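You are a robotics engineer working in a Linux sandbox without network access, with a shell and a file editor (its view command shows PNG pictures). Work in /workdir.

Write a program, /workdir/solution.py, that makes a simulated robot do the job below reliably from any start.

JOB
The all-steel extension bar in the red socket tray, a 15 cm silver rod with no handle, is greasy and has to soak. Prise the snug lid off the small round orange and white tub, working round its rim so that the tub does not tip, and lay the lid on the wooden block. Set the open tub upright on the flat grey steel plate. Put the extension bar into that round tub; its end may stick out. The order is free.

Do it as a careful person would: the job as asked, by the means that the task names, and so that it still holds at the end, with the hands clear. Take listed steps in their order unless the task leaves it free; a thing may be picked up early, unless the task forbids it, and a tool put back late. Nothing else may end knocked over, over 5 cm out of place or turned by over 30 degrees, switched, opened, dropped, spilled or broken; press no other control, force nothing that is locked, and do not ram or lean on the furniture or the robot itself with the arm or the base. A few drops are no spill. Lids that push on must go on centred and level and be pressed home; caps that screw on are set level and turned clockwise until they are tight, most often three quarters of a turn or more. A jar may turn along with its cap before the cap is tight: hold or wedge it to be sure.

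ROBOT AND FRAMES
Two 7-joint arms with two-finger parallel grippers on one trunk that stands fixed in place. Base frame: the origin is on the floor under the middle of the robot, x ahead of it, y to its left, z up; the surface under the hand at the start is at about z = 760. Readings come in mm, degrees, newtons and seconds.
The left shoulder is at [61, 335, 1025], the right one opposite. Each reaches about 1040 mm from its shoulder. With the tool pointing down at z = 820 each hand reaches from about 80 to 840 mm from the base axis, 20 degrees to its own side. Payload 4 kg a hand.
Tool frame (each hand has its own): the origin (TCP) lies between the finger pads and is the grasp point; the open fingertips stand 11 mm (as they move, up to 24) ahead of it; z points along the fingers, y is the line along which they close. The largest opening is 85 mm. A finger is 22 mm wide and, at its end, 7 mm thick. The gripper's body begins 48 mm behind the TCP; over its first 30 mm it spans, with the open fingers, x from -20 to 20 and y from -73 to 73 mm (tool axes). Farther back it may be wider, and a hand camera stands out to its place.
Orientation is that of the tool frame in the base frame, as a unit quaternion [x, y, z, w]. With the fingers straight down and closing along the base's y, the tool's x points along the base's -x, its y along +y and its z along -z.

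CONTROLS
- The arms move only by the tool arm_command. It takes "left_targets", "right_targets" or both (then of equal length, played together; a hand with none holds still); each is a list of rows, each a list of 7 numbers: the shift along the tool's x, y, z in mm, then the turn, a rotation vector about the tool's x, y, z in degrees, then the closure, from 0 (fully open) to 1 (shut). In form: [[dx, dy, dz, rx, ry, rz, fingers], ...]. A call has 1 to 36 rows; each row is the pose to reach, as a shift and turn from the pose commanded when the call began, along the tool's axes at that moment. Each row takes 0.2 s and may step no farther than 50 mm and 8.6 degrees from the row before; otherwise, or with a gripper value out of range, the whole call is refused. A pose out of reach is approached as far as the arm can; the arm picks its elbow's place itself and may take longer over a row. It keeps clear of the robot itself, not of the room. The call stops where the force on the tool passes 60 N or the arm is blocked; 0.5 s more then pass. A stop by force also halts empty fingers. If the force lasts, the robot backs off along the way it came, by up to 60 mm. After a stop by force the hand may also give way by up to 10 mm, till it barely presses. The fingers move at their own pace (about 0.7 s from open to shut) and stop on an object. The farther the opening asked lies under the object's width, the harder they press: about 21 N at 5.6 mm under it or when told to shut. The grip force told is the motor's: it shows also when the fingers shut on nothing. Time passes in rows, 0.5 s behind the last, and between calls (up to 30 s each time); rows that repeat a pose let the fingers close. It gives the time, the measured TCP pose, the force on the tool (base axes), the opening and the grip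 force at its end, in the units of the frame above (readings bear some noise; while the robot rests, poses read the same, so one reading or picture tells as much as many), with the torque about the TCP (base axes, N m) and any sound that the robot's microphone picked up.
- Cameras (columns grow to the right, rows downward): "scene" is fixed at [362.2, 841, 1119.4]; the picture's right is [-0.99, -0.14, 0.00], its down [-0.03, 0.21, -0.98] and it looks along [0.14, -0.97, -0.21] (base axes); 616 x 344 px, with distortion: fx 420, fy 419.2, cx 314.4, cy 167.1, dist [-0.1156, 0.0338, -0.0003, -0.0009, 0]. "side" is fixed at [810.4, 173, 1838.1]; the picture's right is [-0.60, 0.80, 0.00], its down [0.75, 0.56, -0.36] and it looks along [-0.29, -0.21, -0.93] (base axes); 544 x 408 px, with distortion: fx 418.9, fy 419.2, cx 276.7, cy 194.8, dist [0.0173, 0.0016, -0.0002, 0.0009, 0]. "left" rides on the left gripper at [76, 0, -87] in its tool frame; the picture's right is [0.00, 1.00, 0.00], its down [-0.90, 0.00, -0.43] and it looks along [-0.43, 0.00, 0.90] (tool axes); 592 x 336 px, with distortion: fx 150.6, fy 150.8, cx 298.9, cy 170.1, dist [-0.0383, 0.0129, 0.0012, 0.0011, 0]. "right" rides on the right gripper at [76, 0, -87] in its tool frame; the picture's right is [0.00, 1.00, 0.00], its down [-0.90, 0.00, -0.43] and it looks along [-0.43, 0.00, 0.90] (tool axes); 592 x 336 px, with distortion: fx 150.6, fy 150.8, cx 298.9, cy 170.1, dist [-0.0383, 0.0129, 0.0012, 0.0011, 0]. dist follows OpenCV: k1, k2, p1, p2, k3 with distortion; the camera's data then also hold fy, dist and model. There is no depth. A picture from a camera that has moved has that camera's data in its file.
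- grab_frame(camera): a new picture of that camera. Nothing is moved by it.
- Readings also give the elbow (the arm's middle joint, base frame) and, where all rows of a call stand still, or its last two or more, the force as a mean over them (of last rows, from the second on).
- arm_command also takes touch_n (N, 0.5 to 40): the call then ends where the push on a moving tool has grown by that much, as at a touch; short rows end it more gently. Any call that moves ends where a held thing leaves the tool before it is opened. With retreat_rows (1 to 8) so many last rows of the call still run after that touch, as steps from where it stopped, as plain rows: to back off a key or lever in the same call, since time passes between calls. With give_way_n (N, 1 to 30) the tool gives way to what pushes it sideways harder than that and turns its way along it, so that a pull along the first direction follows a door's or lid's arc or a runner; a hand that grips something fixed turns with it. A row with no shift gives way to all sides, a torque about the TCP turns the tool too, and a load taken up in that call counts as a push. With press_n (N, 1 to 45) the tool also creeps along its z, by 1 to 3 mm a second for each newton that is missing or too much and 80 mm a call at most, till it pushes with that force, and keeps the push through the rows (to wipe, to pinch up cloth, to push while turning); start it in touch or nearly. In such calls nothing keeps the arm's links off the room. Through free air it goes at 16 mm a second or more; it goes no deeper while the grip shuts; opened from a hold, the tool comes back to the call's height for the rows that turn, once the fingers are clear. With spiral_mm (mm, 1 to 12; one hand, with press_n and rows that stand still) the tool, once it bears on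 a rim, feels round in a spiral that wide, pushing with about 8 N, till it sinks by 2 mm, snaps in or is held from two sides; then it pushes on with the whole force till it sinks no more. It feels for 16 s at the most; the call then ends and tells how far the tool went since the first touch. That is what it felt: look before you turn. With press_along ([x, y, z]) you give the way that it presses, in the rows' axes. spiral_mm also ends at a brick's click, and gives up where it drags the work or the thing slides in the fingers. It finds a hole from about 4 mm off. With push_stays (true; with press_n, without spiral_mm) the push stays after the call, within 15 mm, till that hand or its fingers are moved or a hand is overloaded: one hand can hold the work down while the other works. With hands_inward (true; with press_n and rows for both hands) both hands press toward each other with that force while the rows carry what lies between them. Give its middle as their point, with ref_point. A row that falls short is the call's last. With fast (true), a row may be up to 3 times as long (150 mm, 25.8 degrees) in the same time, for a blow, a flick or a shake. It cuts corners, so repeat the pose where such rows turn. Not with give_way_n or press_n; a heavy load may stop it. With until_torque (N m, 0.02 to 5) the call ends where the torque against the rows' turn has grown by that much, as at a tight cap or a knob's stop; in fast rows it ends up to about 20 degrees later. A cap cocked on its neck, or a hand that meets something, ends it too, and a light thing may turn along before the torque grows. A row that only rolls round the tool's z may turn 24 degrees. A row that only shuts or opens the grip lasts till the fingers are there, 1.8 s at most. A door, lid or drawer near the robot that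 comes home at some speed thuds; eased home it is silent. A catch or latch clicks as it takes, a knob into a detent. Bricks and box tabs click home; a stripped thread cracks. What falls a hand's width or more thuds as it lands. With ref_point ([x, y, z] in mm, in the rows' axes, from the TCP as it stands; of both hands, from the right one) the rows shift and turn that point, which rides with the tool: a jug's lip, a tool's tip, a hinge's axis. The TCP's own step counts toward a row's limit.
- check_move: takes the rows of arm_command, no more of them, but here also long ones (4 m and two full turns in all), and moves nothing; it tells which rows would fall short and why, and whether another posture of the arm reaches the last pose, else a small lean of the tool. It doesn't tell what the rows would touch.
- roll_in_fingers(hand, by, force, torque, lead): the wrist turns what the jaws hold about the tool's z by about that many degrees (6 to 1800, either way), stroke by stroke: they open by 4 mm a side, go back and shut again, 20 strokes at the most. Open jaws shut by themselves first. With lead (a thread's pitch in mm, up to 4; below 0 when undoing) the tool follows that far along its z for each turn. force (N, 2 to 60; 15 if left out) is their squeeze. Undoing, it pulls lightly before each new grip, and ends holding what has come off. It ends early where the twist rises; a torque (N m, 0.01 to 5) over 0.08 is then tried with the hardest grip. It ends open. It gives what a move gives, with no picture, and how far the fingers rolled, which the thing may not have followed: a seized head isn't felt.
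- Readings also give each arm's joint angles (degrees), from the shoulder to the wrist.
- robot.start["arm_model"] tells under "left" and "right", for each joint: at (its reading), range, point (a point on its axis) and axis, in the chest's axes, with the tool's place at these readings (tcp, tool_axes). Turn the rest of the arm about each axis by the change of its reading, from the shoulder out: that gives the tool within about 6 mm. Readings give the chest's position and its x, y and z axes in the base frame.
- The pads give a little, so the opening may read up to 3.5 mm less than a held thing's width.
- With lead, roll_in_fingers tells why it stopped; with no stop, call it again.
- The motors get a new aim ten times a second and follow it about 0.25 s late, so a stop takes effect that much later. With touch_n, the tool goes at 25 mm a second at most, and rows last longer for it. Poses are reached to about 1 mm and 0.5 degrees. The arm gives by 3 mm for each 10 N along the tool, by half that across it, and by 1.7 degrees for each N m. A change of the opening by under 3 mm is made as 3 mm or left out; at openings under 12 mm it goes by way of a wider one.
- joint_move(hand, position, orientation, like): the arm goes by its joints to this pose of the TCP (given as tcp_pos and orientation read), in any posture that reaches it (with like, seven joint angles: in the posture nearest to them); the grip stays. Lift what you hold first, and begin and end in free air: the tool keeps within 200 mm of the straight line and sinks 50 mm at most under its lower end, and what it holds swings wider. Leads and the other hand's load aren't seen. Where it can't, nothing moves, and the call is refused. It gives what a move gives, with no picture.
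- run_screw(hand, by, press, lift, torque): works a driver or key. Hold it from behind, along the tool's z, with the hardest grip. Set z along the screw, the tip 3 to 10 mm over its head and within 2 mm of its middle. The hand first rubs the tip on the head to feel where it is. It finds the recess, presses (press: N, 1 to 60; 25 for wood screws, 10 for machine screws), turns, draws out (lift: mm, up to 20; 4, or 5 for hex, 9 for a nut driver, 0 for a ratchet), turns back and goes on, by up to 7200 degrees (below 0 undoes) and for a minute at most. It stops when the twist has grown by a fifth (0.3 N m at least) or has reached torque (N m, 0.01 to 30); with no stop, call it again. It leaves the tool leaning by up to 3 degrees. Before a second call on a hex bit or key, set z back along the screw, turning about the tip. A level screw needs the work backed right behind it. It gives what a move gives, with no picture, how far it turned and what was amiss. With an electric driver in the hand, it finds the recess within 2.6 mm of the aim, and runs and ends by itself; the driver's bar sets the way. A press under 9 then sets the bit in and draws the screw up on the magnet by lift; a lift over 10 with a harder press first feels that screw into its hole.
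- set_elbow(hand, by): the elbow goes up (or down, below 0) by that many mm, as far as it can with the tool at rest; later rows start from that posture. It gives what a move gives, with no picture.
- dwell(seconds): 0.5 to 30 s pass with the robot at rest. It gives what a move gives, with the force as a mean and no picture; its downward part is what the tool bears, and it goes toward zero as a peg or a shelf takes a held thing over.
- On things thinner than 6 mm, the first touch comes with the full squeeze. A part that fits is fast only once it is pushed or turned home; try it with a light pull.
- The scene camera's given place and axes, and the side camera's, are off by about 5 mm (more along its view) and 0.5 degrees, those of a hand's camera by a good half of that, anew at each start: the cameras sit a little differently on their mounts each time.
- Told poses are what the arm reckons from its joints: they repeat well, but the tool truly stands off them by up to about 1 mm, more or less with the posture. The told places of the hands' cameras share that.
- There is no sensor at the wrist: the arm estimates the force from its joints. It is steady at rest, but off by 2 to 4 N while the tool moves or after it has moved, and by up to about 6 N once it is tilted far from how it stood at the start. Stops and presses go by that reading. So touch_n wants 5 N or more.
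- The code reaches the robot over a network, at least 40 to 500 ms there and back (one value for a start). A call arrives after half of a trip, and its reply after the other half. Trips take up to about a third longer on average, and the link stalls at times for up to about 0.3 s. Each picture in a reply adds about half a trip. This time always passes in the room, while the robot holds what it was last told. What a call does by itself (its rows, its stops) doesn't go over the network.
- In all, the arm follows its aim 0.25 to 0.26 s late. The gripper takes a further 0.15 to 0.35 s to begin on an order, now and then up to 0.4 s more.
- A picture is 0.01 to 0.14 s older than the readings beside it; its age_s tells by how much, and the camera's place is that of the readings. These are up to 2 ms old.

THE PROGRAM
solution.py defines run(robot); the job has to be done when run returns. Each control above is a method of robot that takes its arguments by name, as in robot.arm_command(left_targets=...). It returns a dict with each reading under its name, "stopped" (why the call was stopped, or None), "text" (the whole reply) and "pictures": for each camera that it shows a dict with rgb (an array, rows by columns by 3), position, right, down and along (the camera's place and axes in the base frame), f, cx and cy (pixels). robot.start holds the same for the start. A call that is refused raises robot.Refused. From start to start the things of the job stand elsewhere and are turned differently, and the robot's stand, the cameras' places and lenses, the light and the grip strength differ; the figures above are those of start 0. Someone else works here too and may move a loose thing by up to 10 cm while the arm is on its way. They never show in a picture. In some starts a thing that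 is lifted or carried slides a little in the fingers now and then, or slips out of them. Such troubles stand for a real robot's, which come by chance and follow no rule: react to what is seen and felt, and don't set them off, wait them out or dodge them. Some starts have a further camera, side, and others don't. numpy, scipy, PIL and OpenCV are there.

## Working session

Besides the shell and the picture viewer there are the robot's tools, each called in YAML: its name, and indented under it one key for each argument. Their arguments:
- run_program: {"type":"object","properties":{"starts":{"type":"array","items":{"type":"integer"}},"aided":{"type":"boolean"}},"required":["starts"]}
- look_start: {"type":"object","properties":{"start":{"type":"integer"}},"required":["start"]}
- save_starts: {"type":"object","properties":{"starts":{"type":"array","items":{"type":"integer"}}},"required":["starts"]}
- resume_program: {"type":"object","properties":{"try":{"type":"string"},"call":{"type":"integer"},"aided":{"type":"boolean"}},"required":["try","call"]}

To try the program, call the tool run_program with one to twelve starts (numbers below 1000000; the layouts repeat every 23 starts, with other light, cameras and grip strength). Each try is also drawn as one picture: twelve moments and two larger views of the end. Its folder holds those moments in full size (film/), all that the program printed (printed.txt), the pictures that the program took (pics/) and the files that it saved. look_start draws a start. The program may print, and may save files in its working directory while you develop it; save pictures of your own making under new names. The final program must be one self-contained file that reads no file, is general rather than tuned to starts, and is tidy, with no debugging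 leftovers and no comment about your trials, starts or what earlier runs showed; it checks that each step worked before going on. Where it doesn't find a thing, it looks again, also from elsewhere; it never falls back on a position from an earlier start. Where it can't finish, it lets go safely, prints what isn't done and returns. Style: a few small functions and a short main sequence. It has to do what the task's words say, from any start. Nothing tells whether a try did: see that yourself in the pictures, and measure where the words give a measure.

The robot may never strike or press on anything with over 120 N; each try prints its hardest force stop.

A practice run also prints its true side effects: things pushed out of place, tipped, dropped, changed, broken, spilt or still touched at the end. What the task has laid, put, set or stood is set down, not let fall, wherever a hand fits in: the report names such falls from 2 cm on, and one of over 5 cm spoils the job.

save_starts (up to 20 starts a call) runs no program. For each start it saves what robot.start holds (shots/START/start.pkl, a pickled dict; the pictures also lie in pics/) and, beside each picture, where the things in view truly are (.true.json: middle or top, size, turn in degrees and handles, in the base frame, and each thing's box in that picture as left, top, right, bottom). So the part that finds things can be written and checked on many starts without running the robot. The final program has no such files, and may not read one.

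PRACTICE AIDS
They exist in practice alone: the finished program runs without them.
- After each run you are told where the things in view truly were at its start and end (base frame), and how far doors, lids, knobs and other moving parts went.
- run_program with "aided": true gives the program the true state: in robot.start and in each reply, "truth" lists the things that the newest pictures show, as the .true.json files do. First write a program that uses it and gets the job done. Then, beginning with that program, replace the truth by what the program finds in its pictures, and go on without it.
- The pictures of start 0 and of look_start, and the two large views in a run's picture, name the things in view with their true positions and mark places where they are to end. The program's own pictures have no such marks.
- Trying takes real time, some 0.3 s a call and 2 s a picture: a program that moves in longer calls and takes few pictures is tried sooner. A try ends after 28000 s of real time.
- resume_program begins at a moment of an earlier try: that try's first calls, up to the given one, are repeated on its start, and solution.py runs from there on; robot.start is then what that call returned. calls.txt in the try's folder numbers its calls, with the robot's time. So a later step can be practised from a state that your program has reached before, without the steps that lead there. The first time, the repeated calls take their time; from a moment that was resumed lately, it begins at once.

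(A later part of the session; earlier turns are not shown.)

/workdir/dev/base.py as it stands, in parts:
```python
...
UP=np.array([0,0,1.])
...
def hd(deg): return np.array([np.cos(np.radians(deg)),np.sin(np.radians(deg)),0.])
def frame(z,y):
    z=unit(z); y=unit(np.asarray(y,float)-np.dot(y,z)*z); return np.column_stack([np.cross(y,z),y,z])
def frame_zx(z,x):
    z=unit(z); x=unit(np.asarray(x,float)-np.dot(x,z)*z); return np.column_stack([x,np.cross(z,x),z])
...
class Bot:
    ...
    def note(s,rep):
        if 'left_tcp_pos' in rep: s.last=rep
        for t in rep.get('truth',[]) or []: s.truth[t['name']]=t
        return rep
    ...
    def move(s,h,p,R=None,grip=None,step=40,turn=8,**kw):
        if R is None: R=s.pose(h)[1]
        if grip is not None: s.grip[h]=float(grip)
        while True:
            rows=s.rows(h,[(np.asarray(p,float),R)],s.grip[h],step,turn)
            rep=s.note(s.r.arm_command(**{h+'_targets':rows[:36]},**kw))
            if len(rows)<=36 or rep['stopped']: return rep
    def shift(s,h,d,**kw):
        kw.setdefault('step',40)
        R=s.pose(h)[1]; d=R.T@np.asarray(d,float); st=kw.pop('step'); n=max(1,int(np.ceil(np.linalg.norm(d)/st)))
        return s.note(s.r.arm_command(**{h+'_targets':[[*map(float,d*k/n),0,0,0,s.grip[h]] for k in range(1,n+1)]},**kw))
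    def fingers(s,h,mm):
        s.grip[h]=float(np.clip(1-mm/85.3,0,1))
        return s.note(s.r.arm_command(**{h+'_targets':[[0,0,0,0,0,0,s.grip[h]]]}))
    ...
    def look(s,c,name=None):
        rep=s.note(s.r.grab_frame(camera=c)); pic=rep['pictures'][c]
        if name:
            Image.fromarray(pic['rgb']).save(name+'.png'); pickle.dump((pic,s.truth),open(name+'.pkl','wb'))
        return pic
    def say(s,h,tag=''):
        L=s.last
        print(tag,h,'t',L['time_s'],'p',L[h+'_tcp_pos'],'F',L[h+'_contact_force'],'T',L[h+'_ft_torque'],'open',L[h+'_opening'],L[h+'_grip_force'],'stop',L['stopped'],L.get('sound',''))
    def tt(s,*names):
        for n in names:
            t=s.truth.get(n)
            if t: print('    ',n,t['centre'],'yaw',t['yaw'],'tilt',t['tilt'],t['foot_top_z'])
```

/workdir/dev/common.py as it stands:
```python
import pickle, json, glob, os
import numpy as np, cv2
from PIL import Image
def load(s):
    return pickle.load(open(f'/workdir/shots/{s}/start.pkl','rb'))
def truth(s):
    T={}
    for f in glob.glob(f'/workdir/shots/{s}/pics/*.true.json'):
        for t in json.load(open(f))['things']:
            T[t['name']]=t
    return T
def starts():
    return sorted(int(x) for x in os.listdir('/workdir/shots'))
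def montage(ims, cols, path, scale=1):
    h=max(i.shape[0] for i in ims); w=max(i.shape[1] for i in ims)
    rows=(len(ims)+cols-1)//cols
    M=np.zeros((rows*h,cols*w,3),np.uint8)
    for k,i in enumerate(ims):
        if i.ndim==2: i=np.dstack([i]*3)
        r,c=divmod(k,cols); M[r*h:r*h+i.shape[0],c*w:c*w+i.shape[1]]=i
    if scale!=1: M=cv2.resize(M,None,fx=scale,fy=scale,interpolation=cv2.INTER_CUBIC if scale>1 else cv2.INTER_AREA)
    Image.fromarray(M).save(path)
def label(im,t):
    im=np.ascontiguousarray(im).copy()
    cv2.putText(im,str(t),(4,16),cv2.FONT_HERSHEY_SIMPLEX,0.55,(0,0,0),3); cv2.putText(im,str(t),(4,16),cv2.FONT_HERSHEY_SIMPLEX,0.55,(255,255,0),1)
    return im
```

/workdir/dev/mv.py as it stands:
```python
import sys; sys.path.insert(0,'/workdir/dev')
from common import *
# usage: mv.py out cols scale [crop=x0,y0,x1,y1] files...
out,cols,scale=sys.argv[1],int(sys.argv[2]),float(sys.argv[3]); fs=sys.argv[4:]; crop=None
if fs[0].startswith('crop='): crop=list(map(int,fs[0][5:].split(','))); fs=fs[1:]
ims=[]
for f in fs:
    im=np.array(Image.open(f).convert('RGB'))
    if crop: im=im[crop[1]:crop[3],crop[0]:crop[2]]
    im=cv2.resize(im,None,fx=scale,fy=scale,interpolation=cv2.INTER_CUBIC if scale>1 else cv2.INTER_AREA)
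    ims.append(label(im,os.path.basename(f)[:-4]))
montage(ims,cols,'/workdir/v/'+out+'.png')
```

View /workdir/v/a.png

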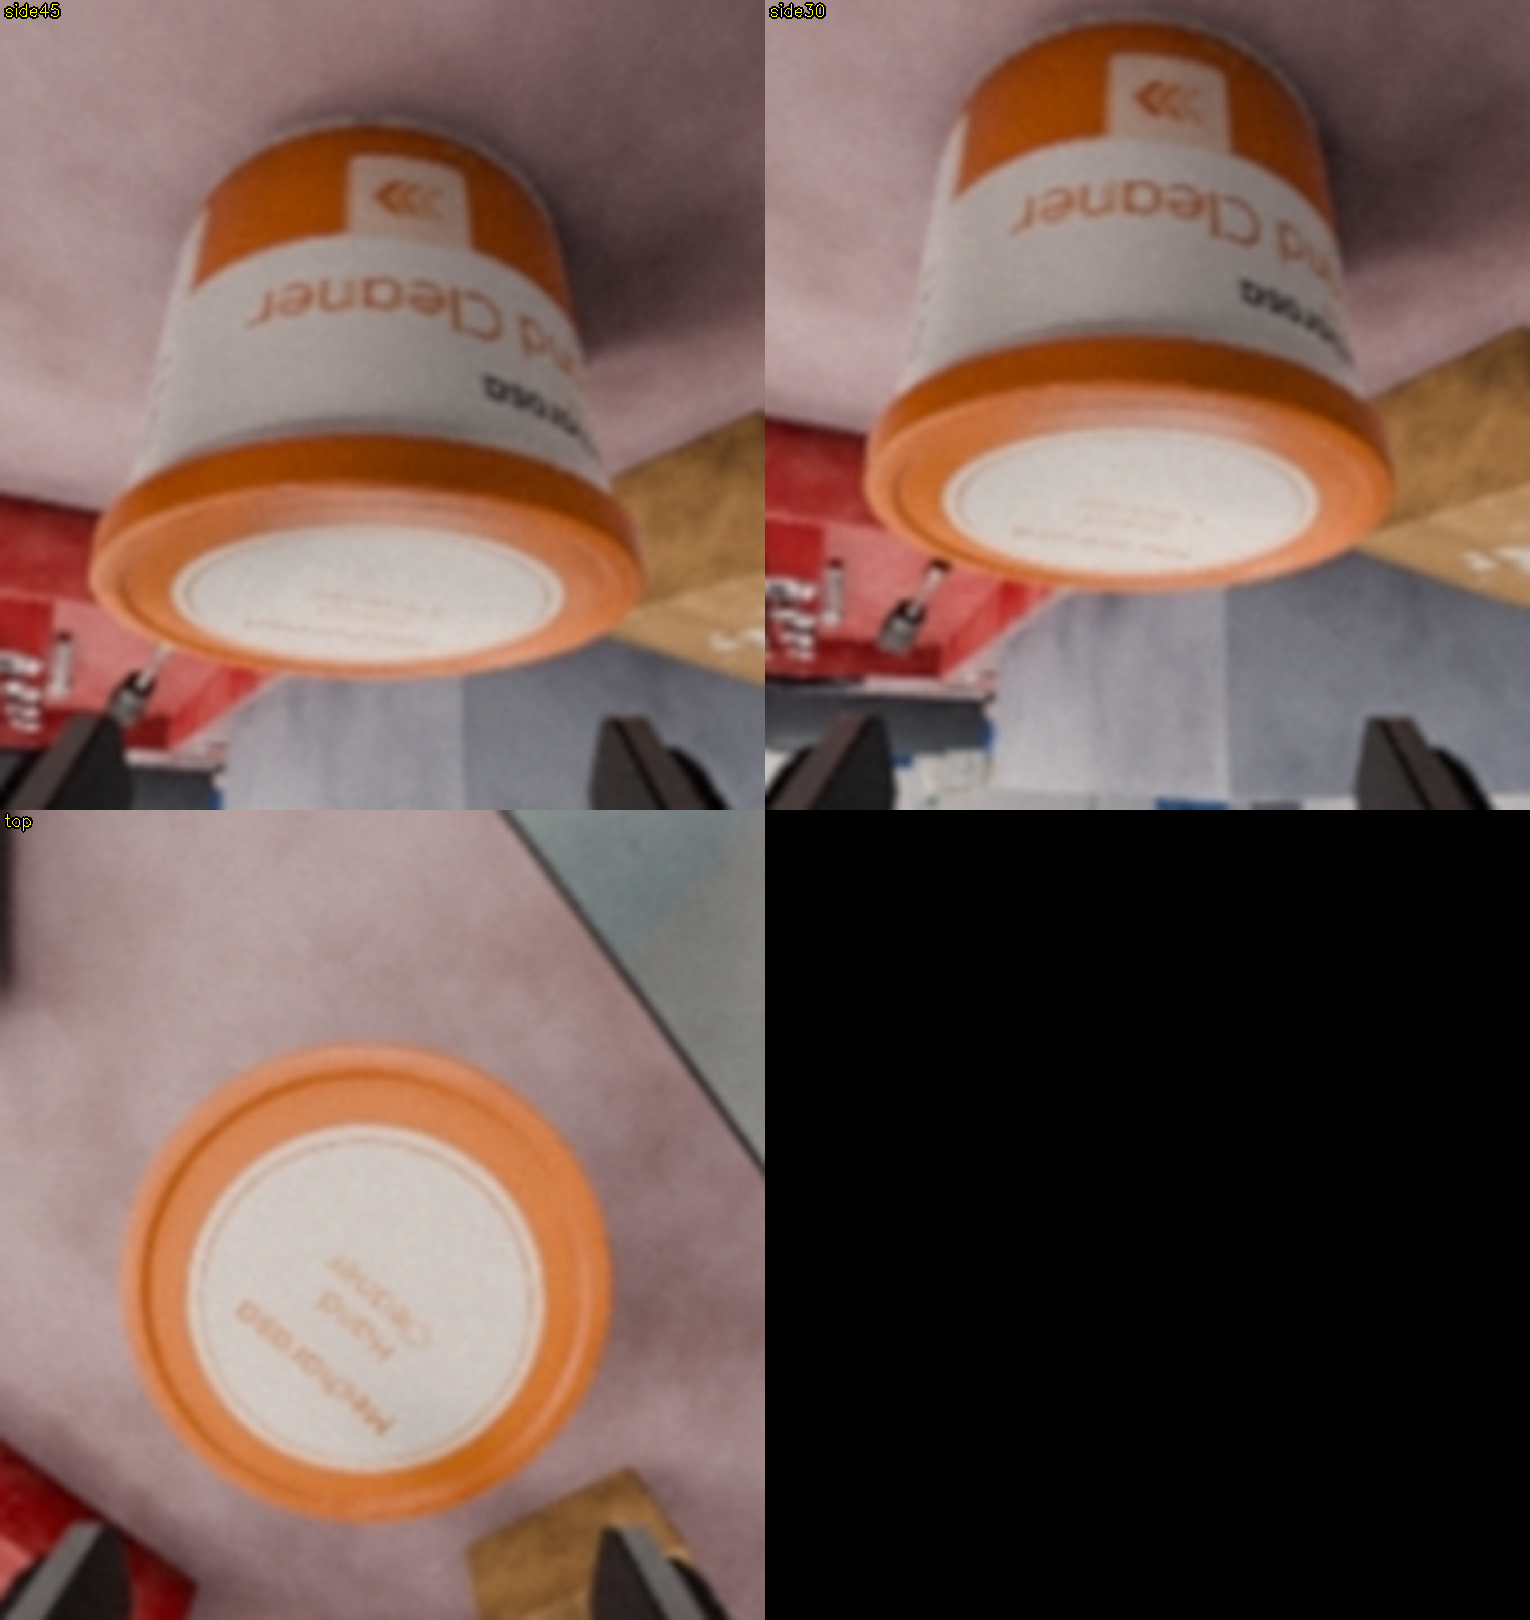

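```bash
cd /workdir; cat > dev/kin.py <<'EOF'
class Kin:
    def __init__(s,start,h):
        m=start['arm_model'][h]; s.at=np.array(m['at']); s.rng=np.array(m['range']); o=np.array(start['chest position'])
        s.pt=np.array(m['point'])+o; s.ax=np.array(m['axis']); s.ax/=np.linalg.norm(s.ax,axis=1)[:,None]
        s.tcp=np.array(m['tcp'])+o; s.R=Rot.from_matrix(np.array(m['tool_axes']).T).as_matrix()
    def fk(s,q):
        R=np.eye(3); t=np.zeros(3); P=[];A=[]
        Rs=Rot.from_rotvec(s.ax*np.radians(q-s.at)[:,None]).as_matrix()
        for i in range(7):
            P.append(R@s.pt[i]+t); A.append(R@s.ax[i])
            t=R@(s.pt[i]-Rs[i]@s.pt[i])+t; R=R@Rs[i]
        return R@s.tcp+t,R@s.R,np.array(P),np.array(A)
    def ik(s,p,R,q,it=60,margin=3):
        q=np.array(q,float)
        for _ in range(it):
            pp,RR,P,A=s.fk(q)
            e=np.r_[(p-pp)/300,Rot.from_matrix(R@RR.T).as_rotvec()]
            if np.linalg.norm(e)<1e-3: return q,True
            J=np.vstack([np.cross(A,pp-P).T/300,A.T])
            e=e*min(1,0.4/np.linalg.norm(e))
            dq=J.T@np.linalg.solve(J@J.T+1e-3*np.eye(6),e)
            qn=q+np.degrees(dq); hit=(qn<s.rng[:,0]+margin)|(qn>s.rng[:,1]-margin)
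            if hit.any():
                J[:,hit]=0; dq=J.T@np.linalg.solve(J@J.T+1e-3*np.eye(6),e)
            q=np.clip(q+np.degrees(dq),s.rng[:,0]+margin,s.rng[:,1]-margin)
        return q,False
    def track(s,q,p,R):
        p0,R0,_,_=s.fk(q); rv=Rot.from_matrix(R0.T@R).as_rotvec()
        n=int(max(np.linalg.norm(p-p0)/40,np.degrees(np.linalg.norm(rv))/8))+1
        for k in range(1,n+1):
            q,ok=s.ik(p0+(p-p0)*k/n,R0@Rot.from_rotvec(rv*k/n).as_matrix(),q,20)
            if not ok: return q,False
        return q,True
EOF
cat > dev/t1.py <<'EOF'
from common import *
exec(open('base.py').read()); exec(open('kin.py').read())
np.set_printoptions(precision=0,suppress=True,linewidth=200)
d=load(0)
for h,azs in (('left',(60,80,100,120,140)),('right',(-60,-80,-100,-120,-140))):
  K=Kin(d,h)
  for c in ([497,119,845],[304,-48,845],[624,148,845],[523,237,845]):
    c=np.array(c,float); print(h,c)
    for pitch in (0,20,40):
      for az in azs:
        u=hd(az); z=-u*np.cos(np.radians(pitch))-UP*np.sin(np.radians(pitch)); out=[]
        for nm,R in (('yup',frame(z,UP)),('ydn',frame(z,-UP)),('xup',frame_zx(z,UP)),('xdn',frame_zx(z,-UP))):
            q,ok=K.track(K.at,c+u*80+UP*120,R)
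            if ok: q,ok=K.track(q,c+u*75,R)
            out.append(nm+(str(q) if ok else ' --'))
        print('  ',pitch,az,' '.join(out))
EOF
cd dev; python3 t1.py | cut -c1-170 | awk 'NR<=32 || (NR>64 && NR<=96)'
```

```text
left [497. 119. 845.]
   0 60 yup -- ydn[ -23.  123. -139.   50.   53.  113.  172.] xup[-17.  86. -17.  50. -45. 111. 137.] xdn --
   0 80 yup[-36.  81. -32.  81. -41.  81.  54.] ydn -- xup[-24.  76.  -9.  81. -58.  95. 156.] xdn --
   0 100 yup -- ydn[-70. 122. -87. 106.  37.  46. 172.] xup[-40.  75. -22. 107. -64.  71. 171.] xdn --
   0 120 yup -- ydn[  96. -118.  116.  131.   45.    7.  172.] xup[-77. 111. -61. 128. -47.   8. 171.] xdn --
   0 140 yup -- ydn -- xup -- xdn --
   20 60 yup -- ydn[ -31.  111. -117.   60.   50.  102.  172.] xup[-14.  71.  -9.  62. -41.  99. 141.] xdn --
   20 80 yup[-12.  62.   8.  90. -62.  89.  67.] ydn[-52. 101. -89.  88.  33.  65. 172.] xup[-21.  62.  -7.  89. -53.  81. 151.] xdn --
   20 100 yup -- ydn[-64.  92. -75. 113.  25.  30. 172.] xup[-25.  56.  -5. 114. -73.  69. 169.] xdn --
   20 120 yup -- ydn[111. -86. 118. 139.  24. -12. 172.] xup -- xdn --
   20 140 yup -- ydn -- xup -- xdn --
   40 60 yup[ -3.  58.   6.  73. -43.  88.  55.] ydn[-34.  93. -97.  71.  46.  88. 172.] xup[-10.  58.  -8.  72. -33.  83. 138.] xdn --
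   40 80 yup[ -6.  49.   8.  96. -55.  73.  58.] ydn[-47.  77. -74.  94.  25.  54. 172.] xup[-15.  50.  -6.  95. -46.  66. 142.] xdn --
   40 100 yup -- ydn[-53.  65. -64. 115.  11.  23. 172.] xup[-19.  42.  -6. 117. -67.  51. 152.] xdn --
   40 120 yup -- ydn[-53.  59. -61. 135.  -4. -10. 171.] xup[   6.   40.   25.  138. -101.   64.  169.] xdn[119. -74. 102. 138. 118.  24. 143.]
   40 140 yup -- ydn -- xup -- xdn --
left [304. -48. 845.]
   0 60 yup[  4.  72.  -2. 101. -65.  91.  83.] ydn[-37. 123. -92. 100.  36.  60. 172.] xup[ -6.  74. -17. 101. -57.  80. 166.] xdn --
   0 80 yup[ -3.  74.  -3. 124. -79.  84. 106.] ydn[-53. 120. -74. 122.  41.  28. 171.] xup[-38.  92. -47. 123. -51.  34. 171.] xdn --
   0 100 yup -- ydn -- xup -- xdn --
   0 120 yup -- ydn -- xup -- xdn --
   0 140 yup -- ydn -- xup -- xdn --
   20 60 yup[  7.  57.  -2. 109. -63.  75.  75.] ydn[-33.  96. -79. 107.  28.  45. 172.] xup[ -3.  59. -17. 108. -56.  65. 159.] xdn --
   20 80 yup[  1.  56.  -2. 132. -85.  67.  97.] ydn[-41.  88. -67. 130.  26.   9. 171.] xup[-34.  75. -53. 130. -63.  18. 169.] xdn --
   20 100 yup -- ydn -- xup -- xdn --
   20 120 yup -- ydn -- xup -- xdn --
   20 140 yup -- ydn -- xup -- xdn --
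   40 60 yup[ 12.  43.  -4. 113. -57.  57.  62.] ydn[-25.  69. -68. 112.  19.  36. 171.] xup[  2.  45. -18. 113. -49.  50. 145.] xdn --
   40 80 yup[  9.  39.  -5. 133. -86.  47.  79.] ydn[-28.  60. -62. 132.   5.   4. 171.] xup[ -1.  40. -19. 133. -84.  38. 168.] xdn --
   40 100 yup -- ydn -- xup -- xdn --
   40 120 yup -- ydn -- xup -- xdn --
   40 140 yup -- ydn -- xup -- xdn --
right [497. 119. 845.]
   0 -60 yup -- ydn -- xup[  6.  85. -11.  51. -66.  98. 135.] xdn --
   0 -80 yup[ -27.  122. -100.   85.   39.   47.  172.] ydn[-10.  79. -29.  86. -67.  67.  66.] xup[  1.  75. -11.  86. -81.  82. 160.] xdn --
   0 -100 yup[-37. 118. -79. 111.  38.   4. 171.] ydn -- xup -- xdn --
   0 -120 yup[-26. 111. -62. 129.  40. -51. 171.] ydn -- xup[-29. 120. -68. 129.  33. -44.  94.] xdn --
   0 -140 yup -- ydn -- xup -- xdn --
   20 -60 yup[ -11.  104. -102.   59.   40.   76.  172.] ydn -- xup[  9.  72.  -7.  60. -58.  86. 133.] xdn --
   20 -80 yup[-26.  93. -78.  91.  21.  34. 172.] ydn[ 14.  61.   7.  93. -84.  77.  62.] xup[  5.  61.  -8.  92. -76.  67. 151.] xdn --
   20 -100 yup[-28.  86. -68. 116.  12.  -8. 171.] ydn -- xup[  17.   56.    5.  118. -112.   71.  172.] xdn[ 16.  56.   4. 118.  69. -71. 172.]
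   20 -120 yup[-17.  89. -66. 134.   3. -56. 172.] ydn -- xup[  44.   58.   22.  136. -148.   90.  170.] xdn[ 44.  58.  22. 136.  32. -90. 170.]
   20 -140 yup[ 21.  71. -43. 138. -12. -96. 128.] ydn[ 48.  58.  -8. 139. 167.  88.  93.] xup -- xdn[ 36.  61. -23. 138. 167.  91.  17.]
   40 -60 yup[ -9.  83. -77.  64.  27.  66. 171.] ydn[ 21.  61.  10.  66. -58.  81.  40.] xup[ 15.  61.  -4.  66. -47.  75. 125.] xdn --
   40 -80 yup[-15.  68. -59.  92.   6.  32. 171.] ydn[ 23.  50.  12.  93. -74.  63.  47.] xup[ 13.  50.  -5.  93. -64.  53. 132.] xdn --
   40 -100 yup[-15.  60. -56. 113. -12.  -1. 171.] ydn -- xup[ 14.  43.  -8. 114. -98.  37. 151.] xdn[-23.  82. -83. 113.  99.  31. 162.]
   40 -120 yup[ -9.  62. -64. 127. -30. -38. 169.] ydn[ -8.  62. -63. 127. 150.  38. 169.] xup[  36.   39.    5.  129. -144.   41.  167.] xdn[ 32.  39.   0. 128.  34. -39
   40 -140 yup[ 65.  39.  18. 132.  -1. -39.  75.] ydn[ 35.  41. -22. 131. 154.  45. 113.] xup[  76.   43.   34.  132. -169.   40.  148.] xdn[ 95.  58.  66. 133.  36. -51
right [304. -48. 845.]
   0 -60 yup -- ydn[ -9.  72.  -4. 101. -52.  92.  82.] xup[-12.  72.  -7. 101. -50.  89. 170.] xdn --
   0 -80 yup[-70. 123. -78. 120.  40.  49. 171.] ydn[ -5.  74.  15. 122. -67.  98. 109.] xup[-43.  81. -31. 121. -46.  55. 172.] xdn --
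   0 -100 yup -- ydn -- xup -- xdn --
   0 -120 yup -- ydn -- xup -- xdn --
   0 -140 yup -- ydn -- xup -- xdn --
   20 -60 yup[-47.  99. -83. 108.  32.  59. 172.] ydn[  7.  58.  17. 110. -59.  90.  86.] xup[ -3.  57.   3. 109. -53.  80. 170.] xdn --
   20 -80 yup[-60.  92. -71. 128.  30.  29. 172.] ydn[ -0.  57.  19. 130. -71.  83. 101.] xup[-36.  61. -29. 129. -55.  45. 171.] xdn --
   20 -100 yup -- ydn -- xup -- xdn --
   20 -120 yup -- ydn -- xup -- xdn --
   20 -140 yup -- ydn -- xup -- xdn --
   40 -60 yup[-40.  73. -74. 114.  26.  46. 171.] ydn[ 14.  43.  18. 116. -56.  72.  76.] xup[  4.  42.   3. 116. -51.  64. 160.] xdn --
   40 -80 yup[-47.  63. -66. 133.  16.  18. 172.] ydn[  9.  39.  19. 135. -72.  63.  86.] xup[-16.  40. -15. 134. -66.  44. 167.] xdn --
   40 -100 yup -- ydn -- xup -- xdn --
   40 -120 yup -- ydn -- xup -- xdn --
   40 -140 yup -- ydn -- xup -- xdn --
```

```bash
cd /workdir; cat >> dev/base.py <<'EOF'
def side_frame(h,az,pitch,mode='yv'):
    u=hd(az); z=-u*np.cos(np.radians(pitch))-UP*np.sin(np.radians(pitch))
    if mode=='xup': return frame_zx(z,UP)
    return frame(z,UP if h=='left' else -UP)
def tipz(w): return 11+np.sqrt(57.15**2-(w/2-5.7)**2)-np.sqrt(57.15**2-36.8**2)
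EOF
cat > dev/e2.py <<'EOF'
def run(robot):
    b=Bot(robot)
    c=np.array(b.truth['lid']['centre']); c[2]=0
    az=85; u=hd(az); R=side_frame('left',az,20); w=30
    tip=R@np.array([0,-w/2,tipz(w)])
    b.grip['left']=1-w/85.3
    b.move('left',c+u*90+UP*950-tip,R); b.say('left')
    b.move('left',c+u*70+UP*839-tip,R); b.say('left')
    b.look('left','a0'); b.look('scene','s0')
    b.move('left',c+u*55.5+UP*839-tip,R,step=4); b.say('left')
    b.look('left','a1'); b.tt('lid','hand cleaner tub')
    for k in range(8):
        b.shift('left',UP*3,step=1.5); b.say('left')
        b.note(robot.dwell(seconds=0.5)); b.say('left','   dw')
        b.look('left','b%d'%k); b.tt('lid','hand cleaner tub')
    b.look('scene','s1')
    b.shift('left',-UP*24,step=3); b.say('left')
    b.shift('left',u*24,step=8); b.say('left')
EOF
cat dev/base.py dev/e2.py > solution.py
```

```text
(no output)
```

run_program:
  starts: [0]
  aided: true

```text
start 0: the program ran to its end; ended at 36 s after 33 calls; force stops 0; side effects: none; picture: runs/004_start0/film.png
truly, at the start (base frame, mm): lid middle [497.0, 119.0, 848.0], turned -132.0 degrees; oak bench block middle [675.0, 235.0, 790.0], turned 32.0 degrees; hand cleaner tub middle [497.0, 119.0, 805.0], turned -132.0 degrees; surface plate middle [360.0, -59.0, 777.0], turned -104.0 degrees; extension bar middle [749.0, -226.0, 773.0], turned 135.0 degrees
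truly, at the end (base frame, mm): lid middle [497.0, 119.0, 849.0], turned -132.0 degrees; oak bench block middle [675.0, 235.0, 790.0], turned 32.0 degrees; hand cleaner tub middle [497.0, 119.0, 805.0], turned -132.0 degrees; surface plate middle [360.0, -59.0, 777.0], turned -104.0 degrees; extension bar middle [749.0, -226.0, 773.0], turned 135.0 degrees; castor wheel middle [870.0, 148.0, 816.0], turned 44.0 degrees; drive socket middle [627.0, -137.0, 786.0], turned 45.0 degrees; drive socket middle [623.0, -183.0, 786.0], turned 45.0 degrees
3] open 30.4 0.1 stop None 
     lid [497.0, 119.0, 850.0] yaw -132.0 tilt 1 [844.0, 856.0]
     hand cleaner tub [497.0, 119.0, 805.0] yaw -132.0 tilt 0 [760.0, 849.0]
 left t 16.9 p [503.0, 191.3, 870.4] F [-1.1, -0.7, 1.6] T [0.32, -0.53, 0.14] open 30.4 0.1 stop None 
   dw left t 18.1 p [503.1, 191.3, 870.4] F [-1.2, -0.7, 1.5] T [0.31, -0.54, 0.15] open 30.4 0.0 stop None 
     lid [497.0, 119.0, 851.0] yaw -132.0 tilt 3 [842.0, 860.0]
     hand cleaner tub [497.0, 119.0, 805.0] yaw -132.0 tilt 0 [760.0, 849.0]
 left t 19.6 p [503.1, 191.5, 873.2] F [-1.2, -1.3, 1.9] T [0.29, -0.42, 0.15] open 30.4 0.1 stop None 
   dw left t 20.8 p [503.1, 191.6, 873.2] F [-1.2, -1.3, 2.0] T [0.28, -0.43, 0.14] open 30.4 0.1 stop None 
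     lid [497.0, 119.0, 852.0] yaw -132.0 tilt 4 [841.0, 863.0]
     hand cleaner tub [497.0, 119.0, 805.0] yaw -132.0 tilt 0 [760.0, 849.0]
 left t 22.3 p [503.1, 191.6, 876.5] F [-1.6, -1.3, 2.2] T [0.46, -0.44, 0.31] open 30.4 0.1 stop None 
   dw left t 23.5 p [503.1, 191.6, 876.3] F [-1.6, -1.3, 2.1] T [0.45, -0.45, 0.3] open 30.4 0.1 stop None 
     lid [497.0, 119.0, 853.0] yaw -132.0 tilt 6 [840.0, 867.0]
     hand cleaner tub [497.0, 119.0, 805.0] yaw -132.0 tilt 0 [760.0, 849.0]
 left t 24.9 p [503.1, 191.5, 879.9] F [-1.9, -0.8, 2.2] T [0.49, -0.43, 0.43] open 30.4 0.1 stop None 
   dw left t 26.1 p [503.1, 191.5, 879.6] F [-2.0, -0.8, 2.1] T [0.48, -0.42, 0.45] open 30.4 0.0 stop None 
     lid [497.0, 119.0, 855.0] yaw -132.0 tilt 8 [839.0, 871.0]
     hand cleaner tub [497.0, 119.0, 805.0] yaw -132.0 tilt 0 [760.0, 849.0]
 left t 27.6 p [503.3, 191.3, 882.4] F [-1.9, -0.4, 2.6] T [0.47, -0.44, 0.38] open 30.4 0.0 stop None 
   dw left t 28.8 p [503.4, 191.3, 882.3] F [-1.9, -0.4, 2.6] T [0.47, -0.46, 0.36] open 30.4 0.1 stop None 
     lid [497.0, 119.0, 856.0] yaw -132.0 tilt 9 [839.0, 874.0]
     hand cleaner tub [497.0, 119.0, 805.0] yaw -132.0 tilt 0 [760.0, 849.0]
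 left t 30.2 p [503.2, 191.6, 885.6] F [-1.7, -0.5, 2.8] T [0.45, -0.47, 0.17] open 30.4 0.1 stop None 
   dw left t 31.4 p [503.2, 191.6, 885.5] F [-1.6, -0.5, 2.8] T [0.45, -0.45, 0.17] open 30.4 0.1 stop None 
     lid [497.0, 118.0, 858.0] yaw -133.0 tilt 11 [838.0, 877.0]
     hand cleaner tub [497.0, 119.0, 805.0] yaw -132.0 tilt 0 [760.0, 849.0]
 left t 34.5 p [503.3, 191.4, 860.9] F [-0.4, -1.3, 2.2] T [0.42, -0.29, 0.15] open 30.4 0.0 stop None 
 left t 36.0 p [505.3, 215.1, 861.7] F [0.3, -1.4, 1.1] T [0.25, -0.46, 0.11] open 30.4 0.1 stop None
```

```bash
cd /workdir; R=runs/004_start0; head -14 $R/printed.txt; python3 dev/mv.py a 3 2.2 crop=170,60,430,290 $R/a0.png $R/a1.png $R/b0.png $R/b2.png $R/b7.png $R/s1.png
```

```text
 left t 5.0 p [506.4, 226.2, 971.8] F [1.2, -1.8, 2.8] T [0.52, -0.35, -0.1] open 30.4 0.1 stop None 
 left t 6.4 p [505.2, 205.3, 861.0] F [-2.2, -0.7, 3.2] T [0.56, -0.45, 0.32] open 30.4 0.2 stop None 
 left t 8.6 p [503.8, 191.1, 861.4] F [-0.9, 0.6, 1.9] T [0.31, -0.33, 0.17] open 30.4 0.1 stop None 
     lid [497.0, 119.0, 848.0] yaw -132.0 tilt 0 [843.0, 853.0]
     hand cleaner tub [497.0, 119.0, 805.0] yaw -132.0 tilt 0 [760.0, 849.0]
 left t 10.1 p [503.0, 191.2, 864.4] F [0.0, -0.3, 2.1] T [0.45, -0.32, -0.02] open 30.4 0.1 stop None 
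   dw left t 11.3 p [502.9, 191.2, 864.2] F [0.2, -0.3, 2.3] T [0.49, -0.33, -0.05] open 30.4 0.1 stop None 
     lid [497.0, 119.0, 848.0] yaw -132.0 tilt 0 [843.0, 853.0]
     hand cleaner tub [497.0, 119.0, 805.0] yaw -132.0 tilt 0 [760.0, 849.0]
 left t 13.5 p [502.8, 191.4, 867.3] F [-0.9, -1.0, 2.0] T [0.31, -0.42, 0.24] open 30.4 0.0 stop None 
   dw left t 14.7 p [502.8, 191.4, 867.2] F [-0.9, -1.0, 2.0] T [0.3, -0.41, 0.23] open 30.4 0.1 stop None 
     lid [497.0, 119.0, 850.0] yaw -132.0 tilt 1 [844.0, 856.0]
     hand cleaner tub [497.0, 119.0, 805.0] yaw -132.0 tilt 0 [760.0, 849.0]
 left t 16.9 p [503.0, 191.3, 870.4] F [-1.1, -0.7, 1.6] T [0.32, -0.53, 0.14] open 30.4 0.1 stop None 
```

View /workdir/v/a.png

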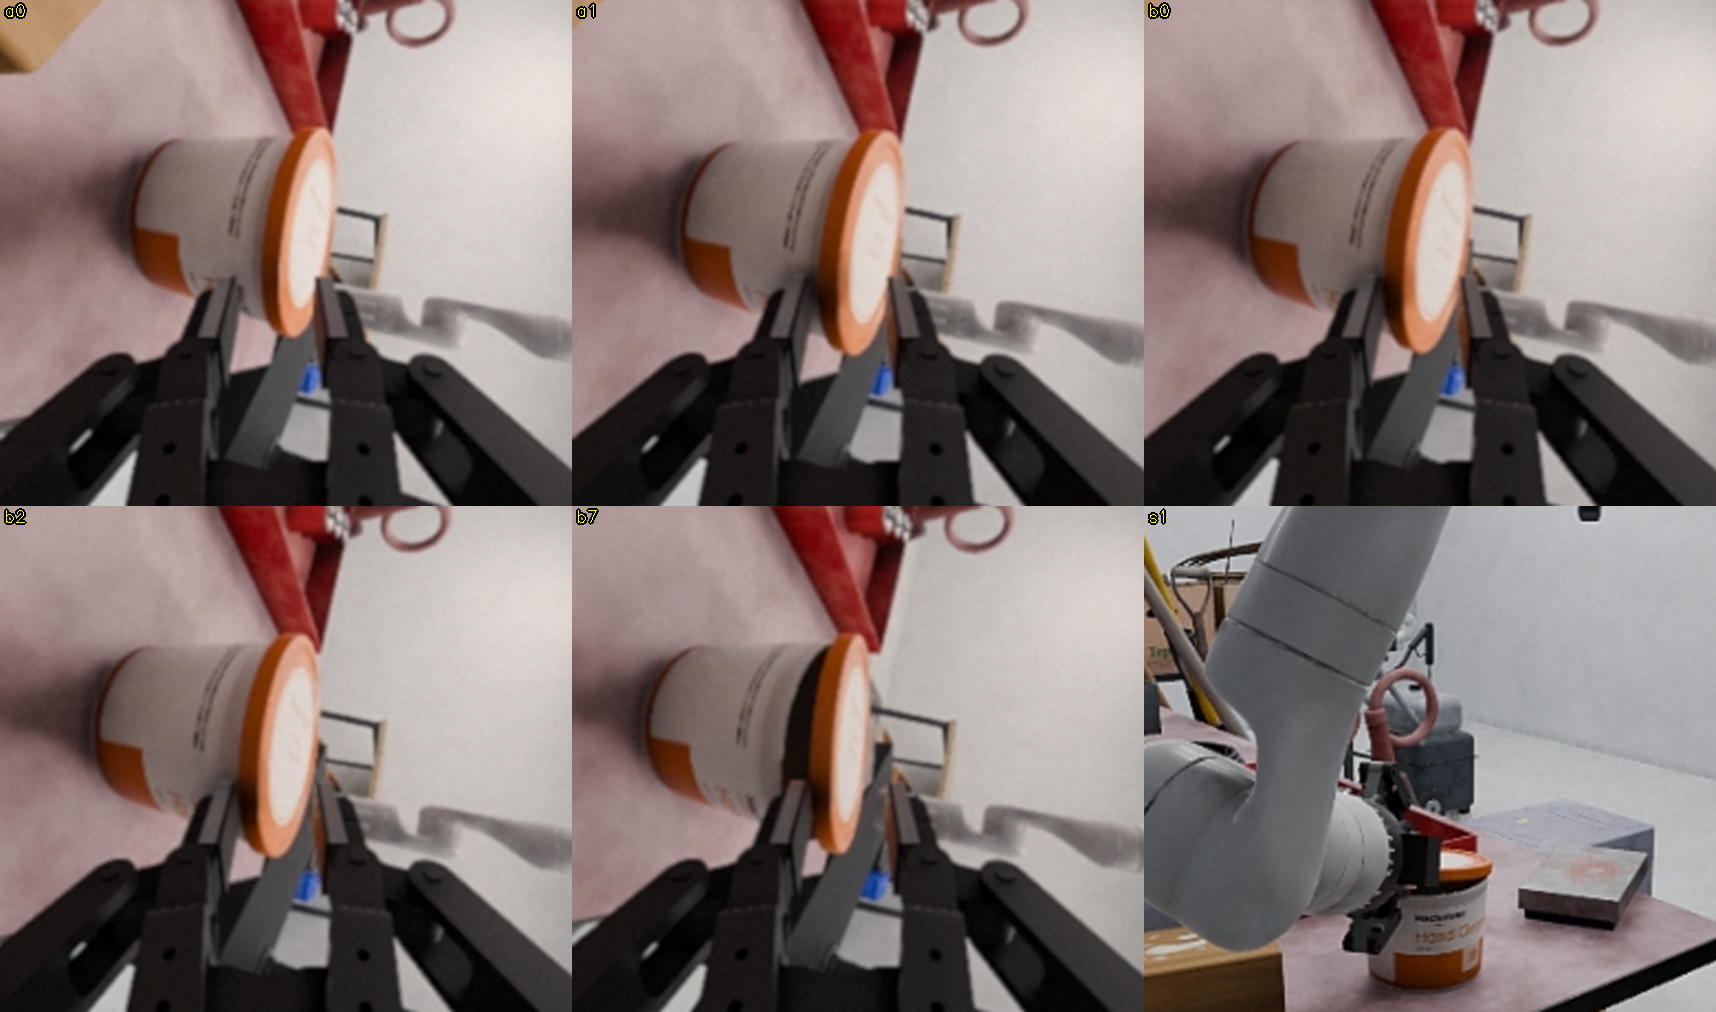

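```bash
cd /workdir; cat > dev/e3.py <<'EOF'
def run(robot):
    b=Bot(robot)
    c=np.array(b.truth['lid']['centre']); c[2]=0
    az=85; u=hd(az); R=side_frame('left',az,15); w=30
    tip=R@np.array([0,-w/2,tipz(w)])
    b.grip['left']=1-w/85.3
    b.move('left',c+u*90+UP*950-tip,R)
    b.move('left',c+u*70+UP*837-tip,R)
    b.move('left',c+u*54.5+UP*837-tip,R,step=4); b.say('left')
    b.move('left',c+u*54.5+UP*860-tip,R,step=2); b.say('left')
    b.look('left','a0'); b.tt('lid','hand cleaner tub')
    b.move('left',c+u*45+UP*862-tip,R,step=2); b.say('left')
    b.look('left','a1'); b.tt('lid','hand cleaner tub')
    # shut with the lower finger staying
    d=R.T@(R@np.array([0,-1.,0])*10)
    rows=[[*(d*k/6),0,0,0,1-(30-20*k/6)/85.3] for k in range(1,7)]+[[*d,0,0,0,1]]*3
    b.note(robot.arm_command(left_targets=[list(map(float,r)) for r in rows])); b.grip['left']=1; b.say('left')
    b.look('left','a2'); b.tt('lid','hand cleaner tub')
    b.shift('left',UP*20,step=2); b.say('left')
    b.look('left','a3'); b.tt('lid','hand cleaner tub')
    b.shift('left',UP*40,step=10); b.say('left')
    b.look('left','a4'); b.tt('lid','hand cleaner tub')
    blk=b.truth['oak bench block']; bc=np.array(blk['centre']); bc[2]=0
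    az=blk['yaw']+90; u=hd(az); R=side_frame('left',az,15)
    tip=R@np.array([0,-5,24])
    b.move('left',bc+u*47+UP*900-tip,R); b.say('left')
    b.look('left','a5'); b.tt('lid','hand cleaner tub')
    b.move('left',bc+u*47+UP*843-tip,R,step=8); b.say('left')
    b.look('left','a6'); b.tt('lid','hand cleaner tub')
    b.fingers('left',30); b.say('left')
    b.look('left','a7'); b.tt('lid','hand cleaner tub')
    b.shift('left',-UP*17,step=3); b.say('left')
    b.look('left','a8'); b.tt('lid','hand cleaner tub')
    b.shift('left',u*40,step=8); b.say('left')
    b.shift('left',UP*200); b.say('left')
    b.look('left','a9'); b.tt('lid','hand cleaner tub')
    R0=frame([0,0,-1],[0,1,0])
    b.move('right',c+UP*920+[50,0,0],R0,grip=1-30/85.3); b.say('right')
    b.look('right','b0'); b.tt('lid','hand cleaner tub')
    b.move('right',c+UP*900+[0,-53,0],R0)
    b.move('right',c+UP*845+[0,-53,0],R0,step=8); b.say('right')
    b.note(robot.dwell(seconds=1)); b.say('right')
    b.look('right','b1'); b.tt('lid','hand cleaner tub')
    b.fingers('right',0); b.say('right')
    b.look('right','b2'); b.tt('lid','hand cleaner tub')
    b.shift('right',UP*50,step=5); b.say('right')
    b.note(robot.dwell(seconds=1)); b.say('right')
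    b.look('right','b3'); b.tt('lid','hand cleaner tub')
    b.note(robot.dwell(seconds=5)); b.say('right')
    b.look('scene','b4'); b.tt('lid','hand cleaner tub')
    b.shift('right',-UP*50,step=5); b.say('right')
    b.fingers('right',30)
    b.shift('right',UP*70,step=15); b.say('right')
EOF
cat dev/base.py dev/e3.py > solution.py
```

```text
(no output)
```

run_program:
  starts: [0]
  aided: true

```text
start 0: the program ran to its end; ended at 64 s after 40 calls; force stops 0; side effects: none; picture: runs/005_start0/film.png
truly, at the start (base frame, mm): lid middle [497.0, 119.0, 848.0], turned -132.0 degrees; oak bench block middle [675.0, 235.0, 790.0], turned 32.0 degrees; hand cleaner tub middle [497.0, 119.0, 805.0], turned -132.0 degrees; surface plate middle [360.0, -59.0, 777.0], turned -104.0 degrees; extension bar middle [749.0, -226.0, 773.0], turned 135.0 degrees
truly, at the end (base frame, mm): lid middle [680.0, 231.0, 825.0], turned -93.0 degrees; oak bench block middle [675.0, 235.0, 790.0], turned 32.0 degrees; hand cleaner tub middle [498.0, 118.0, 805.0], turned -132.0 degrees; surface plate middle [360.0, -59.0, 777.0], turned -104.0 degrees; extension bar middle [749.0, -226.0, 773.0], turned 135.0 degrees; drive socket middle [627.0, -137.0, 786.0], turned 45.0 degrees; drive socket middle [623.0, -183.0, 786.0], turned 45.0 degrees; drive socket middle [619.0, -230.0, 786.0], turned 45.0 degrees; drive socket middle [691.0, -200.0, 785.0], turned 45.0 degrees; castor wheel middle [870.0, 148.0, 816.0], turned 44.0 degrees; drive socket middle [687.0, -247.0, 785.0], turned 45.0 degrees; socket tray middle [735.0, -212.0, 782.0], turned 45.0 degrees; nut driver middle [792.0, -184.0, 779.0], turned 133.0 degrees; drive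 socket middle [682.0, -294.0, 784.0], turned 45.0 degrees; drive socket middle [754.0, -264.0, 784.0], turned 45.0 degrees
-132.0 tilt 0 [760.0, 849.0]
 left t 29.8 p [638.9, 295.7, 855.0] F [-1.3, -2.6, 0.8] T [0.17, -0.14, 0.35] open 29.9 0.0 stop None 
     lid [680.0, 232.0, 830.0] yaw -94.0 tilt 9 [813.0, 848.0]
     hand cleaner tub [497.0, 119.0, 805.0] yaw -132.0 tilt 0 [760.0, 849.0]
 left t 32.1 p [638.9, 294.8, 837.5] F [-1.7, -2.5, 0.0] T [0.1, -0.24, 0.54] open 29.6 0.1 stop None 
     lid [680.0, 231.0, 825.0] yaw -93.0 tilt 0 [820.0, 829.0]
     hand cleaner tub [497.0, 119.0, 805.0] yaw -132.0 tilt 0 [760.0, 849.0]
 left t 34.2 p [618.1, 329.6, 837.7] F [-0.2, -3.5, 0.4] T [-0.09, -0.14, 0.38] open 29.6 0.0 stop None 
 left t 35.9 p [618.6, 329.2, 1037.7] F [-1.2, -2.1, 0.7] T [0.06, -0.22, 0.33] open 29.6 0.0 stop None 
     lid [680.0, 231.0, 825.0] yaw -93.0 tilt 0 [820.0, 829.0]
     hand cleaner tub [497.0, 119.0, 805.0] yaw -132.0 tilt 0 [760.0, 849.0]
 right t 38.9 p [546.4, 119.3, 920.4] F [-0.4, -1.1, 0.3] T [0.27, -0.13, -0.11] open 29.6 0.0 stop None 
     lid [680.0, 231.0, 825.0] yaw -93.0 tilt 0 [820.0, 829.0]
     hand cleaner tub [497.0, 119.0, 805.0] yaw -132.0 tilt 0 [760.0, 849.0]
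 right t 42.5 p [497.2, 66.1, 843.8] F [0.5, -1.2, 0.7] T [0.22, 0.05, 0.2] open 29.6 0.1 stop None 
 right t 44.2 p [497.2, 66.1, 844.3] F [0.6, -1.2, 0.6] T [0.22, 0.05, 0.21] open 29.6 0.1 stop None 
     lid [680.0, 231.0, 825.0] yaw -93.0 tilt 0 [820.0, 829.0]
     hand cleaner tub [497.0, 119.0, 805.0] yaw -132.0 tilt 0 [760.0, 849.0]
 right t 45.9 p [497.1, 66.5, 844.3] F [1.6, -0.5, 0.2] T [0.67, 0.15, 0.21] open 6.1 20.6 stop None 
     lid [680.0, 231.0, 825.0] yaw -93.0 tilt 0 [820.0, 829.0]
     hand cleaner tub [497.0, 119.0, 805.0] yaw -132.0 tilt 0 [760.0, 849.0]
 right t 49.0 p [497.3, 66.5, 894.2] F [0.2, -0.2, -11.0] T [-0.31, 0.11, -0.04] open 5.2 19.8 stop None 
 right t 50.7 p [497.5, 66.5, 894.1] F [0.2, -0.1, -11.0] T [-0.31, 0.1, -0.03] open 5.2 20.0 stop None 
     lid [680.0, 231.0, 825.0] yaw -93.0 tilt 0 [820.0, 829.0]
     hand cleaner tub [497.0, 116.0, 850.0] yaw -132.0 tilt 5 [799.0, 901.0]
 right t 56.7 p [497.4, 66.5, 894.1] F [0.1, -0.2, -10.9] T [-0.29, 0.09, -0.03] open 5.2 19.6 stop None 
     lid [680.0, 231.0, 825.0] yaw -93.0 tilt 0 [820.0, 829.0]
     hand cleaner tub [497.0, 116.0, 850.0] yaw -132.0 tilt 5 [799.0, 901.0]
 right t 60.0 p [498.1, 67.7, 848.0] F [-0.1, -2.8, -1.5] T [0.29, 0.05, 0.21] open 5.2 19.7 stop None 
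 right t 64.3 p [497.0, 69.5, 914.2] F [0.4, 0.3, -0.3] T [0.07, 0.1, -0.05] open 29.9 0.1 stop None
```

```bash
cd /workdir; R=runs/005_start0; head -24 $R/printed.txt | grep -v "tub .*tilt 0"; python3 dev/mv.py a 4 1.6 crop=160,50,440,290 $R/a{1,2,3,4,6,7,8,9}.png $R/b{0,1,3,4}.png
```

```text
 left t 8.0 p [502.7, 192.3, 857.8] F [-1.8, 0.7, 0.6] T [0.28, -0.46, 0.29] open 30.4 0.0 stop None 
 left t 11.1 p [504.1, 192.2, 880.9] F [0.0, 1.4, 3.0] T [0.39, -0.44, 0.05] open 30.4 0.1 stop None 
     lid [497.0, 118.0, 856.0] yaw -133.0 tilt 9 [839.0, 874.0]
 left t 13.2 p [501.7, 182.4, 882.8] F [-0.8, 0.6, 3.3] T [0.42, -0.39, 0.26] open 30.4 0.1 stop None 
     lid [496.0, 109.0, 856.0] yaw -132.0 tilt 11 [836.0, 877.0]
 left t 16.9 p [502.1, 184.9, 872.6] F [-0.3, -0.2, 1.2] T [0.27, -0.49, 0.25] open 9.6 20.0 stop None 
     lid [496.0, 107.0, 856.0] yaw -132.0 tilt 11 [837.0, 876.0]
 left t 20.0 p [501.8, 184.7, 893.2] F [-0.4, -1.0, -0.2] T [0.11, -0.27, 0.19] open 9.6 19.8 stop None 
     lid [496.0, 107.0, 877.0] yaw -132.0 tilt 11 [857.0, 897.0]
 left t 21.9 p [501.8, 185.1, 933.6] F [-1.7, -1.0, -0.3] T [0.09, -0.39, 0.25] open 9.6 20.3 stop None 
     lid [496.0, 108.0, 917.0] yaw -132.0 tilt 11 [897.0, 937.0]
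 left t 24.7 p [638.1, 292.1, 910.0] F [-1.6, -0.5, 1.7] T [0.11, -0.07, 0.38] open 9.6 20.1 stop None 
     lid [680.0, 227.0, 894.0] yaw -94.0 tilt 10 [875.0, 914.0]
 left t 27.9 p [639.1, 294.5, 855.0] F [-0.9, -2.8, 0.6] T [0.18, -0.14, 0.34] open 9.6 20.4 stop None 
     lid [681.0, 230.0, 839.0] yaw -94.0 tilt 11 [819.0, 858.0]
 left t 29.8 p [638.9, 295.7, 855.0] F [-1.3, -2.6, 0.8] T [0.17, -0.14, 0.35] open 29.9 0.0 stop None 
     lid [680.0, 232.0, 830.0] yaw -94.0 tilt 9 [813.0, 848.0]
```

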